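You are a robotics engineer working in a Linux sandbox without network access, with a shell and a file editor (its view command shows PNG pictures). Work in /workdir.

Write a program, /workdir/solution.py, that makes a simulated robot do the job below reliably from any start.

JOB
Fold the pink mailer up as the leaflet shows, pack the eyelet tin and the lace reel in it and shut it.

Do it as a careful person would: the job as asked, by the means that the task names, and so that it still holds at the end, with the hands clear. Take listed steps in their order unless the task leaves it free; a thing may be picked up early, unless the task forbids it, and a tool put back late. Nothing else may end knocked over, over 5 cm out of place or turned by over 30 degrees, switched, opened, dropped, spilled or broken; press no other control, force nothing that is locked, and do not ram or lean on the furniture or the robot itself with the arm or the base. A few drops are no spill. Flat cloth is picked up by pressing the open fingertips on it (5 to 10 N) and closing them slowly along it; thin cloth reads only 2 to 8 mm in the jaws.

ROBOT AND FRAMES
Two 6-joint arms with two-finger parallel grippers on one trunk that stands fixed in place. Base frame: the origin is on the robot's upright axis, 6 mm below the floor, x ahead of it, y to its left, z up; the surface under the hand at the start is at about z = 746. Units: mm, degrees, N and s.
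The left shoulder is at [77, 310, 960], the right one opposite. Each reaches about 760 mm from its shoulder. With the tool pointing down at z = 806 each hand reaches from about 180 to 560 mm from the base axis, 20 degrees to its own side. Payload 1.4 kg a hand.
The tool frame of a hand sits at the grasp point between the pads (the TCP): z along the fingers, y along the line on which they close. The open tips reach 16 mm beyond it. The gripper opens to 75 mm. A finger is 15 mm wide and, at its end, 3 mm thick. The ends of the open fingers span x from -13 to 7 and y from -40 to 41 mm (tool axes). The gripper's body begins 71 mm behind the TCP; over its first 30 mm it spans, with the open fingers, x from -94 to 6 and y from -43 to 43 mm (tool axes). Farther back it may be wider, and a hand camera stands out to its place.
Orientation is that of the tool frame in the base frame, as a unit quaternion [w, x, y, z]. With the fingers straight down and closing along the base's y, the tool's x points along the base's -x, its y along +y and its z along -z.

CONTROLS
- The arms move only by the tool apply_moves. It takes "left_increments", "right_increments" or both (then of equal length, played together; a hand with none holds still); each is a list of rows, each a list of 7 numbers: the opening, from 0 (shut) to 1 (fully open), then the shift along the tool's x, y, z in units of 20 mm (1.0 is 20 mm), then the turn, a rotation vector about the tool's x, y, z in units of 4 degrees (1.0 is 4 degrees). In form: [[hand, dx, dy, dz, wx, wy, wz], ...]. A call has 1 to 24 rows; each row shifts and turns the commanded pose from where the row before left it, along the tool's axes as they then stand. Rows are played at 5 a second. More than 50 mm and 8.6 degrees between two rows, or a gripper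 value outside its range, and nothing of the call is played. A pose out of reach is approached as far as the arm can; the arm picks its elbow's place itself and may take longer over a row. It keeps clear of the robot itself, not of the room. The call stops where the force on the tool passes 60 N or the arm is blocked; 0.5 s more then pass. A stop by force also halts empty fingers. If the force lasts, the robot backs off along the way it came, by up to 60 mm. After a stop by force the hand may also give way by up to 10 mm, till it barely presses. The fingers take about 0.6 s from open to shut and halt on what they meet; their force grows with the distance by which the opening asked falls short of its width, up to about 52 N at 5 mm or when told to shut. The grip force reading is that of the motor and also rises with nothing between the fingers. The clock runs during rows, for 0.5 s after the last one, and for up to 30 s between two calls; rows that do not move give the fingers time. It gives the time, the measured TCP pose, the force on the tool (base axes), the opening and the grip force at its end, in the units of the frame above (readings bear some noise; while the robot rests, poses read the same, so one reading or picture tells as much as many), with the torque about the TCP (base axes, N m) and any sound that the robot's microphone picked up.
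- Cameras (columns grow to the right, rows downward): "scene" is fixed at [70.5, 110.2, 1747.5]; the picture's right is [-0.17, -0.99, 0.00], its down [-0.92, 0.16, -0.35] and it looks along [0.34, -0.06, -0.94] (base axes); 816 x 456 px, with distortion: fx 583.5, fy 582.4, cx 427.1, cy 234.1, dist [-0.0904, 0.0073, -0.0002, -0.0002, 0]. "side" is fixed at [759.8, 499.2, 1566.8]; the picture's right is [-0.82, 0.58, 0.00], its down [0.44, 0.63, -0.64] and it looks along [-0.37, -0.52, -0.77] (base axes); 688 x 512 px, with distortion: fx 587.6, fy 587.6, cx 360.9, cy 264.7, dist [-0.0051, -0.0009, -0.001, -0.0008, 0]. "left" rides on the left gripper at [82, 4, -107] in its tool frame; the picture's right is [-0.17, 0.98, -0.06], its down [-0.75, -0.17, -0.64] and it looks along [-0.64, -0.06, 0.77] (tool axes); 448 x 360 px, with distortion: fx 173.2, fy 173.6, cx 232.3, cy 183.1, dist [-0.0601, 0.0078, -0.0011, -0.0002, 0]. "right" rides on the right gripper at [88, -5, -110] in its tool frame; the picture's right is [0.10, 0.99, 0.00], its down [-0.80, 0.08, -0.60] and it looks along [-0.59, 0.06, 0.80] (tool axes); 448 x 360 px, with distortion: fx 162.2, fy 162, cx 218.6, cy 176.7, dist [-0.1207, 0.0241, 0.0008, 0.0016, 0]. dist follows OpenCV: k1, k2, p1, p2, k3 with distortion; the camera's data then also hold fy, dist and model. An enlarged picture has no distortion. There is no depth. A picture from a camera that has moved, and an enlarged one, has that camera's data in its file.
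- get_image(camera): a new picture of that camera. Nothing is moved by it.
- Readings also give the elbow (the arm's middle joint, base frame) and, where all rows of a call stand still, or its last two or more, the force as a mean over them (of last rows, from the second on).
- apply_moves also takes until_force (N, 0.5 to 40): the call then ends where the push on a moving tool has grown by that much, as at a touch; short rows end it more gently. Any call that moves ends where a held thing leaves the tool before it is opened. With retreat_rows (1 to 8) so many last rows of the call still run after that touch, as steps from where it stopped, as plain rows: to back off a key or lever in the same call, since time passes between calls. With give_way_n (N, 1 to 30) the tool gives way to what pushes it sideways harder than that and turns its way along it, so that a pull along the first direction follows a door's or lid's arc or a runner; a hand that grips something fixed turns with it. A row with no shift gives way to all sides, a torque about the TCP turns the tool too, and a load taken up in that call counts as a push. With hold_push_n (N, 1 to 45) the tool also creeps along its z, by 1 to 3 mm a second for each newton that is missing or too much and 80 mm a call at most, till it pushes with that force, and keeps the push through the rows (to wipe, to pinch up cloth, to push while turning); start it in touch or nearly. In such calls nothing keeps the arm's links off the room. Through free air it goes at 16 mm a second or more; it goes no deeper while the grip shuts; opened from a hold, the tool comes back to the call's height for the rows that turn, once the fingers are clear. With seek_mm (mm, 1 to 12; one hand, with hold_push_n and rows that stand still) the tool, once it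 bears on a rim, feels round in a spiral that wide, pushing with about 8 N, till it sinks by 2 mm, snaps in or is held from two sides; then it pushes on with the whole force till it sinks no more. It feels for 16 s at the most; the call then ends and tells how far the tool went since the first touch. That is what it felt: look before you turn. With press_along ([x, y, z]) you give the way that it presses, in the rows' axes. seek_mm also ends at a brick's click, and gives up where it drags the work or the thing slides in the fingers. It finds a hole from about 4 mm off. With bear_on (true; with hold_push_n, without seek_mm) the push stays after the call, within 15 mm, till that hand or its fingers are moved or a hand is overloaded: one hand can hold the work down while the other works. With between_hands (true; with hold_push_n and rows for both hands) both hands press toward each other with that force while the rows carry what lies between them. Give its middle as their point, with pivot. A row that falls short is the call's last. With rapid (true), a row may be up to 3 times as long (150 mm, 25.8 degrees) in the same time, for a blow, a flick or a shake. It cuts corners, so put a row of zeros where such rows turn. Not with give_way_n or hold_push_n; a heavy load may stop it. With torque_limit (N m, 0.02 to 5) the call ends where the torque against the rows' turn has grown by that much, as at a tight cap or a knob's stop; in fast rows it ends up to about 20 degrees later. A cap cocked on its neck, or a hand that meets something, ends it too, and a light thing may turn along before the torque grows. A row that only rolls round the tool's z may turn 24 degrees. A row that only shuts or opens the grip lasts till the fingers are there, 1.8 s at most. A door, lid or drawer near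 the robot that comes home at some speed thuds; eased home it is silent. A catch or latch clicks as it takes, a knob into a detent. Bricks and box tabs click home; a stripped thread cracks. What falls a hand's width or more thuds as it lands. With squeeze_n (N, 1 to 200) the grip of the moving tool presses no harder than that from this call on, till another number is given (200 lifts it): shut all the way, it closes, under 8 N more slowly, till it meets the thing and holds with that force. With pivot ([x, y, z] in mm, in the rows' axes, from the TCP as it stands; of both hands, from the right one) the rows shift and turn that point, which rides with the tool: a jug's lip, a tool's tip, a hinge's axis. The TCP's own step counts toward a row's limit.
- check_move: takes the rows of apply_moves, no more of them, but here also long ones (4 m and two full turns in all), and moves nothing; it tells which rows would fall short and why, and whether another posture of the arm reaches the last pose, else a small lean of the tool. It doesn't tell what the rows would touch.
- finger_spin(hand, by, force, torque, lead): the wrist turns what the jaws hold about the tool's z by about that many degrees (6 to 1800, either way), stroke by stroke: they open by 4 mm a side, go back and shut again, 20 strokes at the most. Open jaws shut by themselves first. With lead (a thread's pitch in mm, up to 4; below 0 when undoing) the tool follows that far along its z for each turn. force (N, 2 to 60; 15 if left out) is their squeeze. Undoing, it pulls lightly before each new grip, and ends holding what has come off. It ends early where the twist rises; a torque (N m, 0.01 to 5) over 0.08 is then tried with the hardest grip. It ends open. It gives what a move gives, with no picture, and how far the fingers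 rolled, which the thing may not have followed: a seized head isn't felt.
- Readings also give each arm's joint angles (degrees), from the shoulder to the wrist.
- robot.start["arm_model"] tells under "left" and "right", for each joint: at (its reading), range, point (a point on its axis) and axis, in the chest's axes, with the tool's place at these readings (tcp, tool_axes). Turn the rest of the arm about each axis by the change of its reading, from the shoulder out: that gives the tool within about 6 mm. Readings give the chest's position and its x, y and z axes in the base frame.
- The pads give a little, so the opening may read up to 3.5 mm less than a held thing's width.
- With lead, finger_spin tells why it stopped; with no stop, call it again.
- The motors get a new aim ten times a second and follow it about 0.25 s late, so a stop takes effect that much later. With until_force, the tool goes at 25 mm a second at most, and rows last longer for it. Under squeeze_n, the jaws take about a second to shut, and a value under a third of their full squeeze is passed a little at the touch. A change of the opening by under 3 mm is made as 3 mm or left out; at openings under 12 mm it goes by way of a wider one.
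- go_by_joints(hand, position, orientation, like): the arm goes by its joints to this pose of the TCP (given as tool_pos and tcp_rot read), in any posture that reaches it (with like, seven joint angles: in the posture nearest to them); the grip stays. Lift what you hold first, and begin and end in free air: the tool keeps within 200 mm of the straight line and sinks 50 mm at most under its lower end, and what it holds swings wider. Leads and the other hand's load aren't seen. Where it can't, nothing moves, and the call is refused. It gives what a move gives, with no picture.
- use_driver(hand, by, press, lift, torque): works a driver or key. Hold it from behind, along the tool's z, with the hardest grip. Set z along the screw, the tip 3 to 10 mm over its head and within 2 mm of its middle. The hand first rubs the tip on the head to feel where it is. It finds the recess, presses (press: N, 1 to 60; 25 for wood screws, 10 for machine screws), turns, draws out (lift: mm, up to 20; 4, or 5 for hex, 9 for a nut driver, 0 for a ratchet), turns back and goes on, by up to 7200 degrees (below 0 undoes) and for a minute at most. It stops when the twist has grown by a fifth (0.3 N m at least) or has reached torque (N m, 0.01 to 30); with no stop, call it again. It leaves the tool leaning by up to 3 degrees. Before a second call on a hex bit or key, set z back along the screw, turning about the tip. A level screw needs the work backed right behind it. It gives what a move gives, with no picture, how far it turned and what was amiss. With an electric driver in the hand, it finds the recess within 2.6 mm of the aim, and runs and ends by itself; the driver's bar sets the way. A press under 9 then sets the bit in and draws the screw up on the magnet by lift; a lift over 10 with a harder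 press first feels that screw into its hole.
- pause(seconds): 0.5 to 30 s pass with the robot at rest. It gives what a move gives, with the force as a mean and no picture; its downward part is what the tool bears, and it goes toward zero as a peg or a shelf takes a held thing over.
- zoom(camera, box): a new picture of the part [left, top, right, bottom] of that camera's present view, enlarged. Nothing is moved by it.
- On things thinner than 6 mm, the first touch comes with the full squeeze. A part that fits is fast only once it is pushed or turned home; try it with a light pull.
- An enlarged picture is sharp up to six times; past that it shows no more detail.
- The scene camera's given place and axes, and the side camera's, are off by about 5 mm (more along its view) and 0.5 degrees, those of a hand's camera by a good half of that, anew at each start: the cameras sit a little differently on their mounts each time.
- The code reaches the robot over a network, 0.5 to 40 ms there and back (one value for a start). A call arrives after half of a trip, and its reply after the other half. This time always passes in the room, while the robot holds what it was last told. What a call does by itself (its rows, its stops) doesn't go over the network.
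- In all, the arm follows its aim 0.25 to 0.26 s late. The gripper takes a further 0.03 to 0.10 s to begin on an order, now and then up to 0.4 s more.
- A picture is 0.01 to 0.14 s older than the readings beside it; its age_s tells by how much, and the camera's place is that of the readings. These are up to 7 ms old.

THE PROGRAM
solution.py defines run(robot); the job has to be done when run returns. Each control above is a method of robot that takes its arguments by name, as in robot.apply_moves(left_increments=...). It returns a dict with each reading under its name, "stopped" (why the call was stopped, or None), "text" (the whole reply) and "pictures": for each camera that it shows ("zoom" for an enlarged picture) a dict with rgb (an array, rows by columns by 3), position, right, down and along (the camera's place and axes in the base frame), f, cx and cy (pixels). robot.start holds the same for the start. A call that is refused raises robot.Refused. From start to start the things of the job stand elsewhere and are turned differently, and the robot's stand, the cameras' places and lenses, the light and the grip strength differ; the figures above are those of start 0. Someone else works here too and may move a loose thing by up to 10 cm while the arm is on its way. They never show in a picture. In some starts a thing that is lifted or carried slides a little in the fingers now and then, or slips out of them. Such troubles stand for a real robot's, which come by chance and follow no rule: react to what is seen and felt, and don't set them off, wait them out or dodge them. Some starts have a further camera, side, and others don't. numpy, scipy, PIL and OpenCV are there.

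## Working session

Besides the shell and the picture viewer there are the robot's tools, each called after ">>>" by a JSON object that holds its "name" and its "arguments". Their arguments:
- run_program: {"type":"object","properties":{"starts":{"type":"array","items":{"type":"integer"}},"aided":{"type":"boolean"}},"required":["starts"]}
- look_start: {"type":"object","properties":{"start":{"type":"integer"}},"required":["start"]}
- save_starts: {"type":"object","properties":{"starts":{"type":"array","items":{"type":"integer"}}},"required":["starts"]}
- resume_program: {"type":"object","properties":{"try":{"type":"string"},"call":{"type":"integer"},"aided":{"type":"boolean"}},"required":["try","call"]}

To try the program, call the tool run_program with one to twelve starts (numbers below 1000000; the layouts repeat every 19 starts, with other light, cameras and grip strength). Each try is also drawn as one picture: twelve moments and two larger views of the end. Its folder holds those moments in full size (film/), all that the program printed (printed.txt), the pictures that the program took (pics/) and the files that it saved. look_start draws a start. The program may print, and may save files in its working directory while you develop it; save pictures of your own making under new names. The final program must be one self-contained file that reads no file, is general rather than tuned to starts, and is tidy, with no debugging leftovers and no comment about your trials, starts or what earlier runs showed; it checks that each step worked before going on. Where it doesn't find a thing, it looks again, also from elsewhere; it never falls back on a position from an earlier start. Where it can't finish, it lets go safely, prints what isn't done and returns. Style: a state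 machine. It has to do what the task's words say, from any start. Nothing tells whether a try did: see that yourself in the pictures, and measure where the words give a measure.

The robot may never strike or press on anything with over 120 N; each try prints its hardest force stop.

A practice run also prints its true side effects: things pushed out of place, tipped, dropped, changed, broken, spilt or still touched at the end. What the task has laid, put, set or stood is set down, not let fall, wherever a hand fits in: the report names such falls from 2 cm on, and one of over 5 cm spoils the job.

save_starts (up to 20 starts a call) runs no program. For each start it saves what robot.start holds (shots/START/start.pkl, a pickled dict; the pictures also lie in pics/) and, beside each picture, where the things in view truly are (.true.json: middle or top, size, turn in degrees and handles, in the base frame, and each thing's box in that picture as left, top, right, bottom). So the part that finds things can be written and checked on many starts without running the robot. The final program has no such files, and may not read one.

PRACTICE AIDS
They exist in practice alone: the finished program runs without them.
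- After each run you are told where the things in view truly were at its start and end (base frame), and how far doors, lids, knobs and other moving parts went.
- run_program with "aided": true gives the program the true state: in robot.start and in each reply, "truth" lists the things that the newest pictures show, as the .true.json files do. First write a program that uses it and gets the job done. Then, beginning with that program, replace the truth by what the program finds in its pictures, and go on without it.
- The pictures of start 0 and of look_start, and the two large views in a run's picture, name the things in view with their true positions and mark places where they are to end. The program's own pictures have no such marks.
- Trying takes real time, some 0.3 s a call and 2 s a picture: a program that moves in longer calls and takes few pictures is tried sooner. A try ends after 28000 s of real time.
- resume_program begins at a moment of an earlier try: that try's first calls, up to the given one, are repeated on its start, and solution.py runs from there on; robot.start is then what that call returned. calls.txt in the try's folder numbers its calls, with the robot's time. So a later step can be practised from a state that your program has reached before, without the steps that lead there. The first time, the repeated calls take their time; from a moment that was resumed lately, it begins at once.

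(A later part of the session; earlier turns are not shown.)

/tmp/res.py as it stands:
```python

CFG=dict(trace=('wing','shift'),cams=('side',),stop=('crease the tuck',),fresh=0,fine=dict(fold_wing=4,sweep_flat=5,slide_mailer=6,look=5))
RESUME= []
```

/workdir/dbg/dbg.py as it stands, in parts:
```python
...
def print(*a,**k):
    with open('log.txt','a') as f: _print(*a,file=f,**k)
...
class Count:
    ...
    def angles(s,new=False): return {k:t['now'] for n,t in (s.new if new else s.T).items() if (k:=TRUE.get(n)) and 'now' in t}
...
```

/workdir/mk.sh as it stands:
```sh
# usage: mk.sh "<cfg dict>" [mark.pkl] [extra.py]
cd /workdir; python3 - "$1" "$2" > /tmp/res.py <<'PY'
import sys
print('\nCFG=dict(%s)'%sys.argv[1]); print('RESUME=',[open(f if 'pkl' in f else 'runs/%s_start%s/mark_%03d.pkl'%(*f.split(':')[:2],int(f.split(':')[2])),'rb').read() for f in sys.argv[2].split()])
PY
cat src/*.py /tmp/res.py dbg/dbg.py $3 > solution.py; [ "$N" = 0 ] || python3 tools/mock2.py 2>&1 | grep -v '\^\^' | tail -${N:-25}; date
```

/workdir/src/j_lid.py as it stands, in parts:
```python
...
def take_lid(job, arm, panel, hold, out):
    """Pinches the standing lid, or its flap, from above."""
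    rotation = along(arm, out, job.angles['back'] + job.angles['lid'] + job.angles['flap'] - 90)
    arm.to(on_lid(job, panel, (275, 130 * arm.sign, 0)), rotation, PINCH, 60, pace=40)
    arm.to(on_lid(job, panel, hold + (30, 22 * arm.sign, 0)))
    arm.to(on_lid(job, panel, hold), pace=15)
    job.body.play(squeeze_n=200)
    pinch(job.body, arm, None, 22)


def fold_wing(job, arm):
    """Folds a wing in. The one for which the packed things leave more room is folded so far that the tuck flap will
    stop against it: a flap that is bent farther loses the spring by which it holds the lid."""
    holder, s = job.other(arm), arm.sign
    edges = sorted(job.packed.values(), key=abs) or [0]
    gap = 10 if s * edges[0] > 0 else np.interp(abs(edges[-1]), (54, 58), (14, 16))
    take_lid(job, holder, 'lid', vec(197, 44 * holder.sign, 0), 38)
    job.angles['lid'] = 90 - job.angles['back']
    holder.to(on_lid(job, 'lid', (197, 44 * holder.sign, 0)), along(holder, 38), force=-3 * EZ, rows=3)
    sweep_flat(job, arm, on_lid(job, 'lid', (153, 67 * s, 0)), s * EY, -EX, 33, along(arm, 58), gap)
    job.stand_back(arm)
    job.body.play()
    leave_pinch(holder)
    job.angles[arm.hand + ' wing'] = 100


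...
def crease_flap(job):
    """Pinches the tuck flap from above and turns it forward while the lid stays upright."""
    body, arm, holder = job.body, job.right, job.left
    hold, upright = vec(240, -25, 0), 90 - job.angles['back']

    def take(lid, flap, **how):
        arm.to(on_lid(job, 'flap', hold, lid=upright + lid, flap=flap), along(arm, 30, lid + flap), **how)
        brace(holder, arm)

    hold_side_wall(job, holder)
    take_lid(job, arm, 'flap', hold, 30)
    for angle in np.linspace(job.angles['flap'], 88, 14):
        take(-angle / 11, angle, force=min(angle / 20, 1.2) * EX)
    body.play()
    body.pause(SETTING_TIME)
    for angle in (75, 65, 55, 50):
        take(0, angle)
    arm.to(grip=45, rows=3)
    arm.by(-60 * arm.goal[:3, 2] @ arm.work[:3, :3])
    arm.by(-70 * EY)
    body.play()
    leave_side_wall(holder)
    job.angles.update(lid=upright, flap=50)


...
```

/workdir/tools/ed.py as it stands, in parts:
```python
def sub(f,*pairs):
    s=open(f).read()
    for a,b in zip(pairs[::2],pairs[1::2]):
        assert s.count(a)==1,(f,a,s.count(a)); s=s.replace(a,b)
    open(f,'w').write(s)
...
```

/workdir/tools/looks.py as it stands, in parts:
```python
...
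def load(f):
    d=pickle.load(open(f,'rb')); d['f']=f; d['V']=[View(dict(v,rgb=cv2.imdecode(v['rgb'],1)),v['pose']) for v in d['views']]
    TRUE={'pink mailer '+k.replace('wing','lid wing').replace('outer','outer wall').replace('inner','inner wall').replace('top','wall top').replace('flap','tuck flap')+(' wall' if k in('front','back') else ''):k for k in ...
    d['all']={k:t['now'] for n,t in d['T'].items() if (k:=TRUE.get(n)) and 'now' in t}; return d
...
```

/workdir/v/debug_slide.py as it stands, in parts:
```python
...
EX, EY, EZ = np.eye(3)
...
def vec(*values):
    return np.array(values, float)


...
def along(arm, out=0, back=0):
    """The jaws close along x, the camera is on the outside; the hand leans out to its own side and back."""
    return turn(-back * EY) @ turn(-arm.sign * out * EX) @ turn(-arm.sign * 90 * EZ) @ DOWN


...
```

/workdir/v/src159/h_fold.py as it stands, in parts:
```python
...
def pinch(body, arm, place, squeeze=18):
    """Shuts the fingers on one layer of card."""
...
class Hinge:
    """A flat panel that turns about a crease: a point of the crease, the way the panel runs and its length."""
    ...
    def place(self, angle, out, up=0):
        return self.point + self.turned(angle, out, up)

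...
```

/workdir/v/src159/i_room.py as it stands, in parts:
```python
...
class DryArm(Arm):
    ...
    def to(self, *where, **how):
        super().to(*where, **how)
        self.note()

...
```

```bash
cd /workdir && sed -n '1,122p' src/g_job.py; sed -n '1,30p;/^def hold_front_wall/,/^def lead/p' src/h_fold.py; grep -n "pinch(" src/*.py
```

```text
# ---------------------------------------------------------------- what the job knows

BLANK_BOX = np.array([(x, y, 0) for x in (-135, 285) for y in (-230, 230)], float)
BLANK_DOTS = np.argwhere(BLANK_PANELS[::24, ::24]) * 24
DOT_PANELS = np.r_[CUT_PANELS[::3], BLANK_PANELS[tuple(BLANK_DOTS.T)] - 1]
DOT_POINTS = np.vstack([CUT_POINTS[::3], BLANK_PLAN.xy[tuple(BLANK_DOTS.T)] @ np.eye(2, 3)])
GOOD_MATCH, FAIR_MATCH, FAINT_MATCH = 0.65, 0.5, 0.33
PACKED_EDGE = 54


class Job:
    """The robot, and what it knows of the mailer, the table and the things to pack."""

    def __init__(self, robot):
        self.robot, self.body = robot, Body(robot)
        self.left, self.right = self.body.left, self.body.right
        self.scene_fix = np.eye(4)
        self.overview = self.mailer = self.table = self.calibrated_at = self.held = None
        self.angles, self.seen = dict.fromkeys(PANELS, 0.0), dict.fromkeys(PANELS, 0.0)
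        self.things, self.missed_at = dict.fromkeys(MARKINGS), np.zeros(3)
        self.packed, self.moved_aside, self.clicked = {}, set(), set()
        self.tries, self.failures, self.match = Counter(), 0, 1

    def other(self, arm):
        return self.body.arms[OTHER[arm.hand]]

    def set_mailer(self, pose):
        self.mailer = self.left.work = self.right.work = pose

    def card(self):
        """Points all over the mailer as it stands."""
        return on_panels(placed_panels(self.mailer, self.angles)[DOT_PANELS], DOT_POINTS)

    def loose_things(self):
        return {name: thing for name, thing in self.things.items() if thing and name not in self.packed}

    def place_of(self, name):
        if not self.things[name]:
            raise Trouble(f'the {name} is not in sight')
        return self.things[name].place

    def scene(self, points=None):
        """A new view of the scene camera, enlarged round the points if some are given."""
        if points is None:
            picture = self.robot.get_image(camera='scene')['pictures']['scene']
        else:
            picture = self.robot.zoom(camera='scene', box=self.overview.box_round(points))['pictures']['zoom']
        return View(picture, self.scene_fix @ camera_pose(picture))

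    def hand_view(self, arm):
        return View(self.robot.get_image(camera=arm.hand)['pictures'][arm.hand], arm.pose() @ arm.mount)

    def stand_back(self, *arms):
        """Queues the way to where a hand is clear of the mailer and its camera watches it."""
        x, y, z = self.mailer[:3, 3]
        for arm in arms:
            arm.work = frame(origin=(np.clip(x, 300, 400), np.clip(y, -80, 80), z))
            arm.to((30, 230 * arm.sign, 130), across(arm, 0, 50), TIP, pace=40, swing=8)
            arm.work = self.mailer

    def see_mailer(self, moved, *arms):
        """Gives the mailer's pose, its crease angles and their match by new views, and the one from above."""
        above = self.scene(apply(self.mailer, np.vstack([BLANK_BOX, (50, 0, 230)])))
        evidence = [Evidence(view, self.mailer[:3, 3], view is above) for view in (above, *map(self.hand_view, arms))]
        evidence[0].discount(self.table, self.body.arms.values())
        pose, angles = fit_mailer(evidence, self.mailer, [self.angles, self.seen], moved)
        return pose, angles, np.mean([view.fill(placed_panels(pose, angles)) for view in evidence]), above

    def glance(self, holder):
        """Looks where the mailer has got to while a hand holds its back wall."""
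        pose, angles, *_ = self.see_mailer(['back'], self.other(holder))
        if np.linalg.norm(pose[:3, 3] - self.mailer[:3, 3]) > 40:
            raise Trouble('the mailer has slid away')
        self.set_mailer(pose)
        self.angles.update(back=angles['back'], lid=angles['lid'])

    def look(self, moved=()):
        """Takes the hands clear and looks at the mailer and the things. A thing that is hidden keeps its place."""
        self.stand_back(self.left, self.right)
        self.body.play()
        pose, self.seen, self.match, above = self.see_mailer(moved, self.left, self.right)
        self.angles = dict(self.seen)
        self.set_mailer(pose)
        for name, thing in self.loose_things().items():
            if not self.spot(name, above, thing.place, 170) and self.in_sight(above, thing.place):
                self.things[name] = None
        if max(self.angles[hand + ' wing'] for hand in HANDS) < 30:
            for name in self.packed:
                self.spot_in_tray(name, above)

    def in_sight(self, view, place):
        """Tells whether a view shows a thing at this place, with no hand and no lid before it."""
        lid = self.card()[self.card()[:, 2] > self.table.height + 70]
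        balls = [(lid, np.full(len(lid), -20))] + [arm.balls(arm.joints()[0]) for arm in (self.left, self.right)]
        ray = unit(view.pose[:3, 3] - place)
        return (view.holds(view.pixels(place + oval(45, 45)[0])).all()
                and all((np.linalg.norm(np.cross(middles - place, ray), axis=1) > radii + 40).all() for middles, radii in balls))

    def spot(self, name, view, *near):
        """Looks for a thing in a view, and notes where it is. Tells whether it was found."""
        thing = find_thing(view, self.table, name, *near)
        expected = near and np.linalg.norm(thing.place - near[0]) < 15
        if thing.match < (FAIR_MATCH if expected else GOOD_MATCH) or near and not self.in_sight(view, thing.place):
            return False
        self.things[name] = thing
        x, y, _ = apply(inverse(self.mailer), thing.place)
        if abs(x) < 35 and abs(y) < 55 and min(self.angles[hand + ' outer'] for hand in HANDS) > 80:
            self.packed[name] = np.copysign(PACKED_EDGE, y)
        return True

    def spot_in_tray(self, name, view):
        """Notes how far out to its side a packed thing reaches."""
        expected = apply(self.mailer, (0, self.packed[name] / 2, 0))
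        thing = find_thing(view, self.table, name, expected, 70)
        if thing.match > GOOD_MATCH and np.linalg.norm(thing.place - expected) < 22:
            outline = apply(inverse(self.mailer), thing.place + marking(name, thing.yaw, thing.scale)[0])
            self.packed[name] = max(outline[:, 1], key=abs)


def sight_blank(job, rough):


# ---------------------------------------------------------------- folding the tray

CORNER = vec(6.5, 0, 16)
PINCH = vec(0, 0, 8)
SETTING_TIME = 6


def press_down(arm, x, y, grip, rotation=None):
    """Queues holding the card on the table with both fingertips."""
    arm.to((x, y, 110), along(arm, 38) if rotation is None else rotation, CORNER, grip, pace=40)
    arm.to((x, y, 10))
    arm.to((x, y, CARD / 2), force=-EZ, pace=3)
    arm.to(force=-14 * EZ, rows=3)


def let_up(arm):
    arm.to(rows=3)
    arm.by(10 * EZ, pace=5)
    arm.by(100 * EZ)


def brace(holder, arm):
    """Queues for the holding hand the force that meets the other hand's push; half of it if it only presses on the card."""
    push = (0.5 if holder.grip else 1) * arm.force @ holder.work[:3, :3]
    holder.to(force=(-push[0], -push[1], holder.force[2]), rows=len(arm.queue) - len(holder.queue))


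def pinch(body, arm, place, squeeze=18):
def hold_front_wall(job, arm, angle=86):
    """Holds the mailer down by its front wall, and that just short of upright, where the side walls pass it.

    The hand comes leaning back where the creased tuck flap hangs over the tray.
    """
    hinge, back = Hinge((-49, 48 * arm.sign), (-1, 0), 61.5), 12 * (job.angles['flap'] > 25)
    arm.to(hinge.place(job.angles['front'], 110) - back * EX, along(arm, 36, back), TIP, 46 - back, pace=40)
    arm.to(hinge.place(job.angles['front'], 45) - 8 * arm.sign * EY - 4 * EZ, along(arm, 36, back / 3), pace=15)
    job.body.play()
    arm.to(hinge.place(angle, 41) - 8 * arm.sign * EY, along(arm, 36, 90 - angle))
    pinch(job.body, arm, None)
    arm.to(force=-8 * EZ, rows=2)
    job.body.play()
    job.angles['front'] = angle


def lead(job, arm, moves, axes, force):
src/h_fold.py:30:def pinch(body, arm, place, squeeze=18):
src/h_fold.py:146:    pinch(job.body, arm, on_back_ear(arm, job.angles['back']))
src/h_fold.py:159:def leave_pinch(arm, grip=24):
src/h_fold.py:173:    leave_pinch(arm)
src/h_fold.py:213:    pinch(body, arm, None, 22)
src/h_fold.py:223:    leave_pinch(arm, 50)
src/h_fold.py:282:    pinch(job.body, arm, None)
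src/h_fold.py:345:    leave_pinch(holder)
src/h_fold.py:393:    leave_pinch(holder)
src/h_fold.py:526:    leave_pinch(holder)
src/h_fold.py:570:        leave_pinch(holder)
src/i_room.py:220:    leave_pinch(arm)
src/j_lid.py:19:    pinch(job.body, arm, None, 22)
src/j_lid.py:34:    leave_pinch(holder)
```

```bash
cd /workdir && for s in 269 259; do awk '/^MARK/{p=0} /^MARK.*shift/{p=1} p&&/==|MARK|choose/' runs/160_start$s/log.txt | tail -14 | sed 's/  */ /g' | cut -c1-170; done; grep -A4 "shift the mailer" runs/127_start200/log.txt | tail -14 | cut -c1-200;  grep -A4 "shift the mailer" runs/127_start201/log.txt | tail -7 | cut -c1-200; grep -A4 "shift the mailer" runs/127_start203/log.txt | tail -7 | cut -c1-200; sed -n '/^def way_to/,/^def pull_blank/p' src/i_room.py
```

```text
 choose shift_mailer ('right', 0) m=10 0s
MARK 167 shift the mailer t=349
 choose shift_mailer ('right', 15) m=10 0s
MARK 363 shift the mailer t=801
 choose shift_mailer ('left', None) m=10 0s
hold_fro l -51,40,41 off -0,-2,3 F 0.0,0.0,0.0 w46 | == 365 [-2. 0. 0.] -0 tilt 0 r(6,-27,10) (-1,27,11) 
pinch l -52,40,41 off -1,-1,1 F 0.0,0.0,0.0 w3 | == 367 [1. 1. 4.] 1 tilt 4 r(2,-27,10) (-3,27,10) 
hold_fro l -52,40,41 off -0,-0,-0 F 0.0,0.0,-8.0 w3 | == 369 [1. 1. 4.] 1 tilt 4 r(2,-27,10) (-3,27,10) 
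 fine l [-65. -14. 43.] w3 r [ 26. -279. 129.] w54 == 371 [ -8. -43. 3.] 10 tilt 2 r(2,-27,10) (-2,27,11) 
 fine l [-60. 26. 43.] w3 r [ 26. -279. 129.] w54 == 373 [ -7. -11. 3.] 2 tilt 2 r(3,-26,10) (-3,27,11) 
slide_ma l -52,40,42 off -4,-1,-0 F 0.0,0.0,0.0 w3 | == 375 [-5. 0. 3.] -0 tilt 3 r(3,-26,10) (-2,27,11) 
 fine l [-56. 36. 80.] w24 r [ 31. -231. 128.] w54 == 377 [-5. 0. 0.] -0 tilt 0 r(3,-27,10) (-3,27,11) 
 fine l [-43. 95. 115.] w24 r [ 31. -231. 128.] w54 == 379 [-5. 0. 0.] -0 tilt 0 r(3,-27,10) (-3,27,11) 
 fine l [ -7. 161. 123.] w24 r [ 31. -231. 128.] w54 == 381 [-5. 0. 0.] -0 tilt 0 r(3,-27,10) (-3,27,11) 
MARK 87 shift the mailer t=123
 choose shift_mailer ('right', 0) m=10 0s
MARK 161 shift the mailer t=328
 choose shift_mailer ('left', 15) m=10 0s
MARK 470 shift the mailer t=870
 choose shift_mailer ('left', None) m=10 0s
hold_fro l -52,40,41 off 0,2,0 F 0.0,0.0,0.0 w46 | == 472 [-1. 0. 0.] 1 tilt 0 r(5,-28,11) (0,28,9) lw=101
pinch l -52,40,41 off -1,4,-2 F 0.0,0.0,0.0 w3 | == 474 [-1. 0. 2.] -0 tilt 3 r(4,-28,11) (-1,28,10) lw=101
hold_fro l -52,40,41 off -3,5,-3 F 0.0,0.0,-8.0 w3 | == 476 [-1. 0. 2.] 1 tilt 3 r(4,-28,11) (-1,28,10) lw=101
 fine l [-61. 57. 41.] w3 r [ 11. -198. 131.] w37 == 478 [-10. 14. 3.] 1 tilt 2 r(5,-28,11) (-1,28,10) lw=101
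slide_ma l -52,40,42 off -3,5,-2 F 0.0,0.0,0.0 w3 | == 480 [-3. 2. 2.] 1 tilt 2 r(3,-29,11) (-1,28,10) lw=101
 fine l [-54. 43. 81.] w24 r [ 12. -233. 130.] w37 == 482 [-3. 1. 0.] 0 tilt 0 r(5,-28,11) (0,28,9) lw=101 rw=97
 fine l [-43. 99. 116.] w24 r [ 12. -233. 130.] w37 == 484 [-3. 1. 0.] 0 tilt 0 r(5,-28,11) (0,28,9) lw=101 rw=97
 fine l [-17. 166. 123.] w24 r [ 12. -233. 130.] w37 == 486 [-3. 1. 0.] 0 tilt 0 r(5,-28,11) (0,28,9) lw=101 rw=97
MARK 287 stand the front wall up t=505
  see 305 (427,-17,-3) front=83
--
MARK 522 shift the mailer t=1055
  choose shift_mailer ('left', None) m=10 0s
shift the mailer: the left fingers missed the card
TROUBLE 0.0 45.2 [('shift_mailer', 'slide_mailer(job, spot, *handle)'), ('slide_mailer', 'hold_front_wall(job, arm)'), ('hold_front_wall', 'pinch(job.body, arm, None)'), ('pinch', "raise Trouble(f'the
  see 532 (429,-80,3)  TRUE rfe=89 rbe=89 rw=98
  choose best_spot (390,-30,0) m=10 0s
MARK 532 shift the mailer t=1078
  choose shift_mailer ('left', None) m=10 0s
  see 541 (385,-32,1) lfe=110 TRUE rbe=89 rw=98
MARK 541 shut the lid t=1099
  see 566 (384,-32,-1) lid=77 flap=98 TRUE lbe=89 rbe=89
  see 249 (401,-70,0) front=84
--
MARK 468 shift the mailer t=986
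  choose shift_mailer ('left', None) m=10 0s
  see 477 (363,-30,-5)  TRUE lbe=90
MARK 477 shut the lid t=1008
  TEXT 493 ['stopped in row 1 (right hand): the held thing left the tool; the commanded pose is now the measured one']
  see 344 (410,12,-2) back=88 TRUE rbe=73
--
MARK 478 shift the mailer t=1024
  choose shift_mailer ('left', None) m=10 0s
  see 487 (385,-26,-4)  TRUE lfe=89
MARK 487 shut the lid t=1045
  see 519 (385,-26,-5) lid=87 flap=101 TRUE lfe=89
def way_to(job, spot):
    """The poses through which the mailer best slides to a spot, turning all along, late or early, and their margin."""
    def poses(powers):
        for share in np.arange(1, 7) / 6:
            shifted, turned = (blend(job.mailer, spot, share ** power, middle) for power in powers)
            yield frame(origin=apply(shifted, middle) - apply(turned, middle)) @ turned

    def margin(powers, _):
        return min(job.table.gaps(apply(pose @ back, card)).min() for pose in poses(powers)) - now + 5

    card, back, middle = job.card(), inverse(job.mailer), vec(60, 0, 0)
    now = min(job.table.gaps(card).min(), -2)
    best, value = choose(((1, 1), (1, 3), (3, 1)), max, margin)
    return list(poses(best)), value


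def best_spot(job, step_margin):
    """The mailer's pose that suits a step best of those that it can be slid to, and its margin."""
    def margin(spot, floor):
        value = step_margin(floor, spot @ back)
        return min(value, way_to(job, spot)[1] + 10) if value > floor else value

    back = inverse(job.mailer)
    spots = [frame(turn(yaw * EZ), (x, y, job.mailer[2, 3]))
             for x in range(260, 441, 10) for y in range(-210, 151, 20) for yaw in range(-35, 36, 5)]
    return choose(spots, lambda spot: np.linalg.norm(spot[:2, 3] - HOME) / 25 + 8 * abs(spot[1, 0]), margin)


def pull_blank(job, spot):
```

```bash
cd /workdir && cat tools/edges.py; python3 tools/edges.py runs/160_* runs/158_* 2>&1 | tail -30; awk '/^MARK.*pack the eyelet/{p=1} /^MARK.*wing/{p=0} p' runs/160_start324/log.txt | cut -c1-200; sed -n '/^def grasps/,/^def side_places/p' src/i_room.py
```

```text
exec(open('/workdir/tools/env.py').read())
import re,os
def unpack(d): return View(dict(d,rgb=cv2.imdecode(d['rgb'],1)),d['pose'])
for d in sys.argv[1:]:
    marks=re.findall(r'MARK (\d+) (.*) t=',open(d+'/log.txt').read())
    for n,name in marks:
        if name!='fold the left wing' or not os.path.exists(f'{d}/look_{int(n):03d}.pkl'): continue
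        M=pickle.load(open(f'{d}/mark_{int(n):03d}.pkl','rb')); L=pickle.load(open(f'{d}/look_{int(n):03d}.pkl','rb'))
        T=M['R']['T']; m=T['pink mailer']; a=np.radians(m['yaw']+90)
        j=Job.__new__(Job); j.mailer=M['job']['mailer']; j.packed={k:np.copysign(54,v) for k,v in M['job']['packed'].items()}
        Tb=j.table=Table.__new__(Table); Tb.height=M['table'][0]; Tb.clutter=cv2.imdecode(M['table'][1],0); s=''
        for k in j.packed:
            j.spot_in_tray(k,unpack(L['views'][0]))
            v=np.array(T[k]['centre'])-m['centre']; y=-v[0]*np.sin(a)+v[1]*np.cos(a); sz=sorted(T[k]['size'][:2]); sk=(T[k]['yaw']-m['yaw'])%180-90
            s+=' %s %.1f/%.0f'%(k[0],j.packed[k],abs(y)+(sz[0]/2*cos(sk)+sz[1]/2*abs(sin(sk)) if 'tin' in k else sz[0]/2))
        print(d[5:],s); break
160_start201  e -49.6/51 l 53.9/52
160_start202  e 51.5/54 l -54.4/54
160_start259  e 47.6/49 l -56.1/54
160_start269  e 47.0/51 l -51.9/50
160_start274  e 49.9/50 l -52.7/53
160_start324  e 58.9/60 l -55.2/54
158_start302  e 59.9/60 l -55.9/54
158_start311  e 48.3/49 l -53.4/52
158_start312  e 49.8/51 l -55.0/54
158_start313  e -53.2/54 l 53.2/52
158_start314  e 47.1/48 l -56.1/54
158_start315  e -55.5/58 l 50.9/49
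158_start316  e 52.7/54 l -58.4/56
158_start317  e -54.2/56 l 57.5/55
158_start318  e -57.4/58 l 53.6/52
158_start319  e 50.1/51 l -55.6/54
158_start320  e 47.0/49 l -58.6/57
158_start321  e 51.2/51 l -58.3/56
MARK 384 pack the eyelet tin t=771
  choose pack_grasp left h-50 l35 w43 a0 m=10 0s
  thing 387  tin 0.85 [356. 331.] 131
  see 398 (383,-19,5) 
  thing 398  tin 0.82 [385.   8.] 6
MARK 398 pack the lace reel t=799
  choose pack_grasp right h1 l35 w54 a0 m=10 0s
  thing 401 reel 0.94 [ 499. -290.] 7
  see 412 (384,-20,5)  TRUE rfe=89
  thing 412  tin 0.82 [385.  17.] 2
  thing 412 reel 0.96 [388. -47.] 0
def grasps(job, name, leans):
    """The ways to take a thing that are within reach. The jaws may be a little askew to the tin."""
    thing = job.things[name]
    for hand, lean, off in itertools.product(HANDS, leans, range(-180, 180, 10)):
        heading, askew, width = (thing.yaw + off + 180) % 360 - 180, 0, 49
        lengthwise = 'tin' in name and abs(cos(off)) < 0.7
        if 'tin' in name:
            askew, width = abs((off + 45) % 90 - 45), 60 if lengthwise else 42
        grasp, arm = Grasp(hand, heading, lean, width * thing.scale, askew, lengthwise), job.body.arms[hand]
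        rotation = turn(heading * EZ) @ across(arm, lean)
        if askew <= (0 if lengthwise else 20) and abs(heading - shoulder_bearing(hand, thing.place)) < 100:
            if arm.joints_at(frame(rotation, thing.place + 10 * EZ - rotation @ GRASP))[1] > -8:
                yield grasp


def awkwardness(grasp, place):
    return (abs(grasp.heading - shoulder_bearing(grasp.hand, place)) / 40 + grasp.askew / 5 + abs(grasp.lean - 30) / 10
            + 4 * grasp.lengthwise - SIGN[grasp.hand] * place[1] / 100)


def over(arm, place, heading, lean, height, **how):
    """Queues bringing the jaws to a thing's place on the table, or so much higher."""
    arm.work = np.eye(4)
    low = 1.5 + (CORNER - GRASP) @ vec(abs(sin(lean)), 0, cos(lean))
    arm.to(place + (low + height) * EZ, turn(heading * EZ) @ across(arm, lean), GRASP, **how)


def carry_low(job, name, grasp, place, heading):
    """Queues carrying a thing close over the table."""
    arm, start = job.body.arms[grasp.hand], job.things[name].place
    way = np.linspace(start, place, 30)
    gaps = [np.linalg.norm(way - thing.place, axis=1) - 35 for other, thing in job.loose_things().items() if other != name]
    height = np.interp(np.min([job.table.gaps(way), *gaps]), (-30, -10, 35, 36), (48, 30, 30, 14))
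    for share in np.linspace(0, 1, 5):
        over(arm, start + share * (place - start), grasp.heading + share * (heading - grasp.heading), grasp.lean, height, pace=20)


def fetch_margin(job, name, grasp, place, heading, floor):
    def act(dry):
        arm = dry.arms[grasp.hand]
        for height in (60, 0):
            over(arm, job.things[name].place, grasp.heading, grasp.lean, height, grip=74, pace=40, swing=12)
        carry_low(dry, name, grasp, place, heading)

    fingers = job.things[name].place + np.outer((-42, 42), turn(grasp.heading * EZ) @ EY)
    return Rehearsal(job, act, avoid=raised_card(job)).arm_margin(job.table.gaps(fingers).min() + 8, floor)


def pick_up(job, name, grasp):
    """Looks at the thing once more from over it, and takes it. If it is gone, the hand goes back the way it came.

    Glare can hide a thing from the hand's camera: where the scene camera finds it again at the same place, that counts."""
    body, arm, thing = job.body, job.body.arms[grasp.hand], job.things[name]
    park(body, job.other(arm))
    over(arm, thing.place, grasp.heading, grasp.lean, 60, grip=74, pace=40)
    arm.to()
    body.play(squeeze_n=200)
    near = find_thing(job.hand_view(arm), job.table, name, thing.place, 90)
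    sharp, found_again = near.match > GOOD_MATCH, np.linalg.norm(thing.place - job.missed_at) < 8
    if near.match > FAINT_MATCH and np.linalg.norm(near.place - thing.place) < 15 or found_again and not sharp:
        thing = job.things[name] = near if sharp else thing
        over(arm, thing.place, grasp.heading, grasp.lean, 24)
        body.play()
        over(arm, thing.place + arm.lag() / 2, grasp.heading, grasp.lean, 0, pace=8)
        arm.to(grip=0, rows=7)
        body.play(squeeze_n=18)
        if arm.holds(grasp.width - 9, grasp.width + 7 + 3 * min(job.failures, 2)):
            job.held = name, grasp
            return
        arm.to(grip=74, rows=4)
    job.things[name], job.missed_at = None, thing.place
    job.moved_aside.discard(name)
    over(arm, thing.place, grasp.heading, grasp.lean, 60)
    job.stand_back(arm)
    body.play()
    raise Trouble(f'the {name} is not where it lay')


def carry_out(job, name, grasp):
    """Plays the queued moves of a hand that holds a thing."""
    job.body.play(loaded=True)
    if not job.body.arms[grasp.hand].holds(grasp.width - 10, grasp.width + 8 + 3 * min(job.failures, 2)):
        raise Trouble(f'the {name} has slipped')


def put_down(job, name, grasp, place, heading):
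    """Sets the held thing down on the table below it."""
    arm = job.body.arms[grasp.hand]
    over(arm, place, heading, grasp.lean, 0, pace=7)
    carry_out(job, name, grasp)
    job.held = None
    arm.to(grip=74, rows=4)
    arm.by(60 * EZ)


def put_back(job):
    """Brings a thing that is still in the fingers back to where it lay."""
    (name, grasp), job.held = job.held, None
    arm, place = job.body.arms[grasp.hand], job.things[name].place
    carry_out(job, name, grasp)
    arm.by((job.table.height + 100 - apply(arm.goal, GRASP)[2]) * EZ)
    over(arm, place, grasp.heading, grasp.lean, 90)
    put_down(job, name, grasp, place, grasp.heading)
    job.body.play()


def side_places(job, name, hand, zone):
```

```bash
cd /workdir && diff -rq src v/src159; cmp solution.py v/solution_159.py; awk '/^MARK/{p=0} /^MARK.*left wing/{p=1} p&&/==|MARK/' runs/160_start324/log.txt | sed 's/  */ /g; s/tilt 0//' | cut -c1-175 | sed -n '2,19p'
```

```text
take_lid r 47,-44,148 off -2,-3,0 F 0.0,0.0,0.0 w61 | == 414 [-1. 2. 0.] 0  r(2,-28,11) (5,36,10) 
pinch r 47,-44,148 off -2,-3,-4 F 0.0,0.0,0.0 w3 | == 416 [-6. 2. 1.] 0  r(1,-29,11) (7,36,9) lid=-2
 fine l [ 54. 167. 161.] w57 r [ 45. -47. 145.] w2 == 418 [-6. 2. 1.] 0  r(1,-29,11) (7,36,9) 
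 fine l [ 64. 122. 172.] w57 r [ 45. -47. 145.] w2 == 420 [-6. 2. 1.] 0  r(1,-29,11) (7,36,9) 
 fine l [ 69. 96. 151.] w57 r [ 45. -47. 144.] w2 == 422 [-6. 2. 1.] 0  r(1,-29,11) (7,36,9) 
sweep_fl l 70,95,104 off -2,2,-0 F 0.0,0.0,0.0 w57 | == 424 [-6. 2. 1.] 0  r(1,-29,11) (7,36,9) 
lead l 45,100,104 off -5,1,-1 F -1.9,-0.5,0.0 w57 | r 51,-44,148 off -5,-4,-3 F 1.9,0.5,-3.0 w2 | == 426 [-6. 1. 1.] 0  r(2,-29,11) (7,36,9) lw=13
lead l 33,97,104 off -1,3,-1 F -1.4,-1.6,0.0 w57 | r 51,-44,148 off -6,-3,-4 F 1.4,1.6,-3.0 w2 | == 428 [-6. 1. 1.] 1  r(2,-29,11) (7,35,9) lw=22
lead l 26,91,104 off -0,3,-1 F -1.1,-2.4,0.0 w57 | r 51,-44,148 off -6,-3,-3 F 1.1,2.4,-3.0 w2 | == 430 [-6. 1. 0.] 1  r(2,-29,11) (7,35,10) lw=36
lead l 23,88,104 off -4,1,-1 F -1.1,-3.0,0.0 w57 | r 51,-44,148 off -5,-3,-3 F 1.1,3.0,-3.0 w2 | == 432 [-6. 1. 1.] 1  r(2,-29,11) (7,35,9) lw=54
lead l 18,79,104 off 0,-1,1 F -0.3,-3.4,0.0 w57 | r 51,-44,148 off -6,-2,-3 F 0.3,3.4,-3.0 w2 | == 434 [-6. 1. 1.] 1  r(2,-29,11) (7,35,9) lw=74
lead l 16,70,104 off -2,-1,2 F 0.2,-3.6,0.0 w57 | r 51,-44,148 off -6,-2,-3 F -0.2,3.6,-3.0 w2 | == 436 [-6. 1. 1.] 1  r(2,-29,11) (7,35,9) lw=95
lead l 18,55,104 off 2,-2,5 F 1.4,-3.3,0.0 w57 | r 51,-44,148 off -6,-2,-3 F -1.4,3.3,-3.0 w2 | == 438 [-6. 1. 1.] 1  r(2,-29,11) (7,35,9) lw=133
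lead l 33,39,104 off 3,2,4 F 2.5,-2.4,0.0 w57 | r 51,-44,148 off -8,-2,-3 F -2.5,2.4,-3.0 w2 | == 440 [-7. 1. 1.] 0  r(2,-28,11) (7,36,9) lw=172
 fine l [ 46. 32. 102.] w30 r [ 43. -47. 145.] w3 == 442 [-7. 2. 1.] 0  r(2,-29,11) (7,36,9) lw=166
sweep_fl l 45,30,104 off -3,2,-3 F 0.0,0.0,0.0 w16 | r 51,-44,148 off -7,-4,-3 F 0.0,0.0,-3.0 w3 | == 444 [-6. 2. 1.] 0  r(1,-29,11) (7,36,9) lw=170
 fine l [ 39. 47. 101.] w39 r [ 44. -48. 145.] w3 == 447 [-6. 2. 1.] 0  r(1,-29,11) (7,36,9) lw=137
 fine l [ 43. 86. 102.] w38 r [ 44. -48. 145.] w3 == 449 [-6. 2. 1.] 0  r(1,-29,11) (7,36,9) lw=101
```

```bash
cd /workdir && python3 - <<'E'
exec(open('tools/ed.py').read())
sub('src/j_lid.py','''    """Pinches the standing lid, or its flap, from above."""
    rotation = along(arm, out, job.angles['back'] + job.angles['lid'] + job.angles['flap'] - 90)
''','''    """Pinches the standing lid, or its flap, from above.

    Jaws that shut aslant jerk the tray. Slight bends spring back, so a crease that looks almost straight is so."""
    job.angles.update({crease: 0 for crease in ('lid', 'flap') if abs(job.angles[crease]) < 9}, back=90)
    rotation = along(arm, out, job.angles['lid'] + job.angles['flap'] * (panel == 'flap'))
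''')
sub('src/j_lid.py',"    job.angles['lid'] = 90 - job.angles['back']\n","    job.angles['lid'] = 0\n")
sub('src/j_lid.py',"    hold, upright = vec(240, -25, 0), 90 - job.angles['back']\n","    hold = vec(240, -25, 0)\n")
sub('src/j_lid.py',"lid=upright + lid, flap=flap","lid=lid, flap=flap")
sub('src/j_lid.py',"job.angles.update(lid=upright, flap=50)","job.angles.update(lid=0, flap=50)")
sub('src/h_fold.py','''    The hand comes leaning back where the creased tuck flap hangs over the tray.
    """
    hinge, back = Hinge((-49, 48 * arm.sign), (-1, 0), 61.5), 12 * (job.angles['flap'] > 25)
''','''    The hand comes leaning back where the creased tuck flap hangs over the tray, and takes a packed tray square on.
    """
    def take(wall, **how):
        arm.to(hinge.place(wall, 41) - 8 * arm.sign * EY, along(arm, 36, 90 - wall), **how)

    hinge, back = Hinge((-49, 48 * arm.sign), (-1, 0), 61.5), 12 * (job.angles['flap'] > 25)
''')
sub('src/h_fold.py','''    arm.to(hinge.place(angle, 41) - 8 * arm.sign * EY, along(arm, 36, 90 - angle))
    pinch(job.body, arm, None)
    arm.to(force=-8 * EZ, rows=2)
''','''    take(90 if job.packed else angle)
    pinch(job.body, arm, None)
    take(angle, force=-8 * EZ, rows=2)
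''')
E
diff -r v/src159 src; sed -n '/^class Rehearsal/,/    def margin/p' src/i_room.py | head -30; grep -n "hold_front_wall(" src/*.py
python3 - <<'E'
import pickle,re,glob,os
from collections import Counter
exec(open('/workdir/tools/env.py').read())
out=[]
for d in sorted(glob.glob('/workdir/runs/158_*')+glob.glob('/workdir/runs/141_*')+glob.glob('/workdir/runs/149_*')+glob.glob('/workdir/runs/127_*')):
    fs=sorted(glob.glob(d+'/mark_*.pkl'))
    if not fs: continue
    M=pickle.load(open(fs[-1],'rb')); t=M['R']['T'].get('pink mailer lid',{}).get('now')
    if t and t>60: out.append((round(t),round(M['job']['angles']['lid']),round(M['job']['angles']['lid']+M['job']['angles']['back']-90)))
print(sorted(out))
E
```

```text
diff -r v/src159/h_fold.py src/h_fold.py
275c275
<     The hand comes leaning back where the creased tuck flap hangs over the tray.
---
>     The hand comes leaning back where the creased tuck flap hangs over the tray, and takes a packed tray square on.
276a277,279
>     def take(wall, **how):
>         arm.to(hinge.place(wall, 41) - 8 * arm.sign * EY, along(arm, 36, 90 - wall), **how)
> 
281c284
<     arm.to(hinge.place(angle, 41) - 8 * arm.sign * EY, along(arm, 36, 90 - angle))
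---
>     take(90 if job.packed else angle)
283c286
<     arm.to(force=-8 * EZ, rows=2)
---
>     take(angle, force=-8 * EZ, rows=2)
diff -r v/src159/j_lid.py src/j_lid.py
13,14c13,17
<     """Pinches the standing lid, or its flap, from above."""
<     rotation = along(arm, out, job.angles['back'] + job.angles['lid'] + job.angles['flap'] - 90)
---
>     """Pinches the standing lid, or its flap, from above.
> 
>     Jaws that shut aslant jerk the tray. Slight bends spring back, so a crease that looks almost straight is so."""
>     job.angles.update({crease: 0 for crease in ('lid', 'flap') if abs(job.angles[crease]) < 9}, back=90)
>     rotation = along(arm, out, job.angles['lid'] + job.angles['flap'] * (panel == 'flap'))
29c32
<     job.angles['lid'] = 90 - job.angles['back']
---
>     job.angles['lid'] = 0
52c55
<     hold, upright = vec(240, -25, 0), 90 - job.angles['back']
---
>     hold = vec(240, -25, 0)
55c58
<         arm.to(on_lid(job, 'flap', hold, lid=upright + lid, flap=flap), along(arm, 30, lid + flap), **how)
---
>         arm.to(on_lid(job, 'flap', hold, lid=lid, flap=flap), along(arm, 30, lid + flap), **how)
71c74
<     job.angles.update(lid=upright, flap=50)
---
>     job.angles.update(lid=0, flap=50)
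class Rehearsal(Job):
    """A step that is gone through without moving, to tell by how many millimetres it clears its limits."""

    def __init__(self, job, *acts, avoid=()):
        vars(self).update(vars(job), body=self, angles=dict(job.angles), things=dict(job.things),
                          clicked=set(job.clicked), news='click')
        self.arms = {hand: DryArm(arm, len(avoid) > 0) for hand, arm in job.body.arms.items()}
        self.left, self.right = self.arms.values()
        self.avoid, self.stages, self.shapes = avoid, {}, {}
        for act in acts:
            act(self)
            self.stand_back(self.left, self.right)
            self.play()
        self.stages, self.shapes = list(self.stages.values()), np.unique(np.vstack(list(self.shapes.values())).round(), axis=0)

    def play(self, **_):
        paths = [arm.queue or [arm.stop] for arm in self.arms.values()]
        for row in range(max(map(len, paths))):
            stops = [stop for path in paths if (stop := path[min(row, len(path) - 1)])]
            self.stages[tuple(map(id, stops))] = stops
        self.shapes[(*self.angles.values(), *self.mailer.flat)] = self.card()
        self.left.queue, self.right.queue = [], []

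    def stand_back(self, *arms):
        for arm in arms:
            arm.stop = None
            arm.queue.append(None)

    def pause(self, *_):
        pass
src/h_fold.py:272:def hold_front_wall(job, arm, angle=86):
src/h_fold.py:344:    hold_front_wall(job, holder, 90)
src/h_fold.py:365:    hold_front_wall(job, holder)
src/h_fold.py:514:        hold_front_wall(job, holder)
src/i_room.py:210:        hold_front_wall(job, arm)
[(78, 80, 79), (80, 80, 80), (86, 85, 87), (89, 90, 90), (90, 93, 95), (91, 87, 88), (92, 85, 85), (92, 85, 86), (92, 85, 86), (92, 85, 87), (92, 86, 86), (92, 86, 87), (92, 86, 87), (92, 86, 87), (92, 86, 87), (92, 87, 88), (92, 87, 88), (92, 87, 89), (92, 88, 88), (92, 88, 89), (92, 88, 90), (92, 89, 88), (92, 89, 90), (92, 89, 90), (92, 89, 90), (92, 90, 90), (92, 91, 91), (92, 91, 92), (92, 92, 92), (92, 92, 92), (92, 92, 93), (92, 92, 94), (92, 92, 94), (92, 93, 94), (92, 93, 94), (92, 94, 96), (92, 94, 96), (92, 94, 97), (92, 94, 97), (92, 95, 95), (92, 95, 95)]
```

```bash
cd /workdir && N=14 bash mk.sh "" ; cat src/*.py > solution.py && cp solution.py v/solution_161.py && rm -rf v/src161 && cp -r src v/src161 && python3 -c "import ast;ast.parse(open('solution.py').read())" && (python3 -m pyflakes solution.py 2>/dev/null | head); grep -nE "open\(|pickle|truth|CFG|imwrite" solution.py
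```

```text
  warn crease_flap:2202 hold_side_wall:2185 press_on_side_wall:1660 check:1647 {'l low': -1}
  warn crease_flap:2203 take_lid:2163 pinch:1141 {'r flap': -1}
  choose best_spot (380,-30,0) m=10 0s
shift the mailer
  choose shift_mailer ('left', None) m=10 0s
  warn shift_mailer:1917 slide_mailer:1891 hold_front_wall:1393 pinch:1141 {'l front': 2}
  warn shift_mailer:1917 slide_mailer:1900 {'l flap': 2, 'l left wing': -1}
shut the lid
  warn tuck_flap:2236 hold_side_wall:2185 press_on_side_wall:1660 check:1647 {'l low': -1}
  warn tuck_flap:2244 lead:1407 {'r flap': 0}
  warn tuck_flap:2244 lead:1407 {'r lid': 1}
end
left: [] 
mock time 802
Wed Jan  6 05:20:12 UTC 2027
```

```bash
cd /workdir && cmp solution.py v/solution_161.py && cat src/*.py | cmp - solution.py && echo "clean build 161 in place"; ls -d runs/16* 
```

```text
clean build 161 in place
runs/160_start201
runs/160_start202
runs/160_start259
runs/160_start269
runs/160_start274
runs/160_start324
```

>>> {"name": "run_program", "arguments": {"starts": [334,335,336,337,338,339,340,341,342,343,344,345]}}

```text
start 334: the simulator could not run this start; take another

start 335: the simulator could not run this start; take another

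start 336: the simulator could not run this start; take another

start 337: the simulator could not run this start; take another

start 338: the simulator could not run this start; take another

start 339: the simulator could not run this start; take another

start 340: the simulator could not run this start; take another

start 341: the simulator could not run this start; take another

start 342: the simulator could not run this start; take another

start 343: the simulator could not run this start; take another

start 344: the simulator could not run this start; take another

start 345: the simulator could not run this start; take another
```

```bash
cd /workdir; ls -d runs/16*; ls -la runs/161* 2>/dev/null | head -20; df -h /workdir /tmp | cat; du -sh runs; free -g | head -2
```

```text
runs/160_start201
runs/160_start202
runs/160_start259
runs/160_start269
runs/160_start274
runs/160_start324
Filesystem      Size  Used Avail Use% Mounted on
/dev/vda        252G  9.0G   73G  11% /
/dev/vda        252G  9.0G   73G  11% /
7.2G	runs
               total        used        free      shared  buff/cache   available
Mem:               3           0           3           0           0           3
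```

>>> {"name": "look_start", "arguments": {"start": 346}}

```text
t: 0.0
left_tool_pos: [258.3, 471.2, 976.9]
left_tcp_rot: [-0.002, -0.003, 1.0, 0.008]
left_contact_force: [0.8, 0.2, 0.2]
left_torque: [0.01, 0.0, -0.03]
left_gripper_width: 74.9
left_finger_force: 0.0
left_joint angles: [-34.8, 5.1, 0.0, 100.0, 74.6, 90.8, -34.6]
left_elbow: [96.2, 325.1, 1223.0]
right_tool_pos: [270.4, -457.8, 992.7]
right_tcp_rot: [0.001, 0.002, 1.0, -0.004]
right_contact_force: [-0.2, -0.1, 0.1]
right_torque: [-0.04, -0.01, -0.02]
right_gripper_width: 74.9
right_finger_force: 0.0
right_joint angles: [-31.6, 5.6, 0.0, 95.8, 78.3, 90.4, -31.4]
right_elbow: [99.0, -324.1, 1223.1]
chest position: [-0.0, 0.1, 960.0]
chest axes: [[1.0, -0.0001, 0.0], [0.0001, 1.0, 0.0], [0.0, 0.0, 1.0]]
pictures: runs/162_start346/pics/000_scene.png, runs/162_start346/pics/000_right.png, runs/162_start346/pics/000_left.png, runs/162_start346/pics/000_side.png
```

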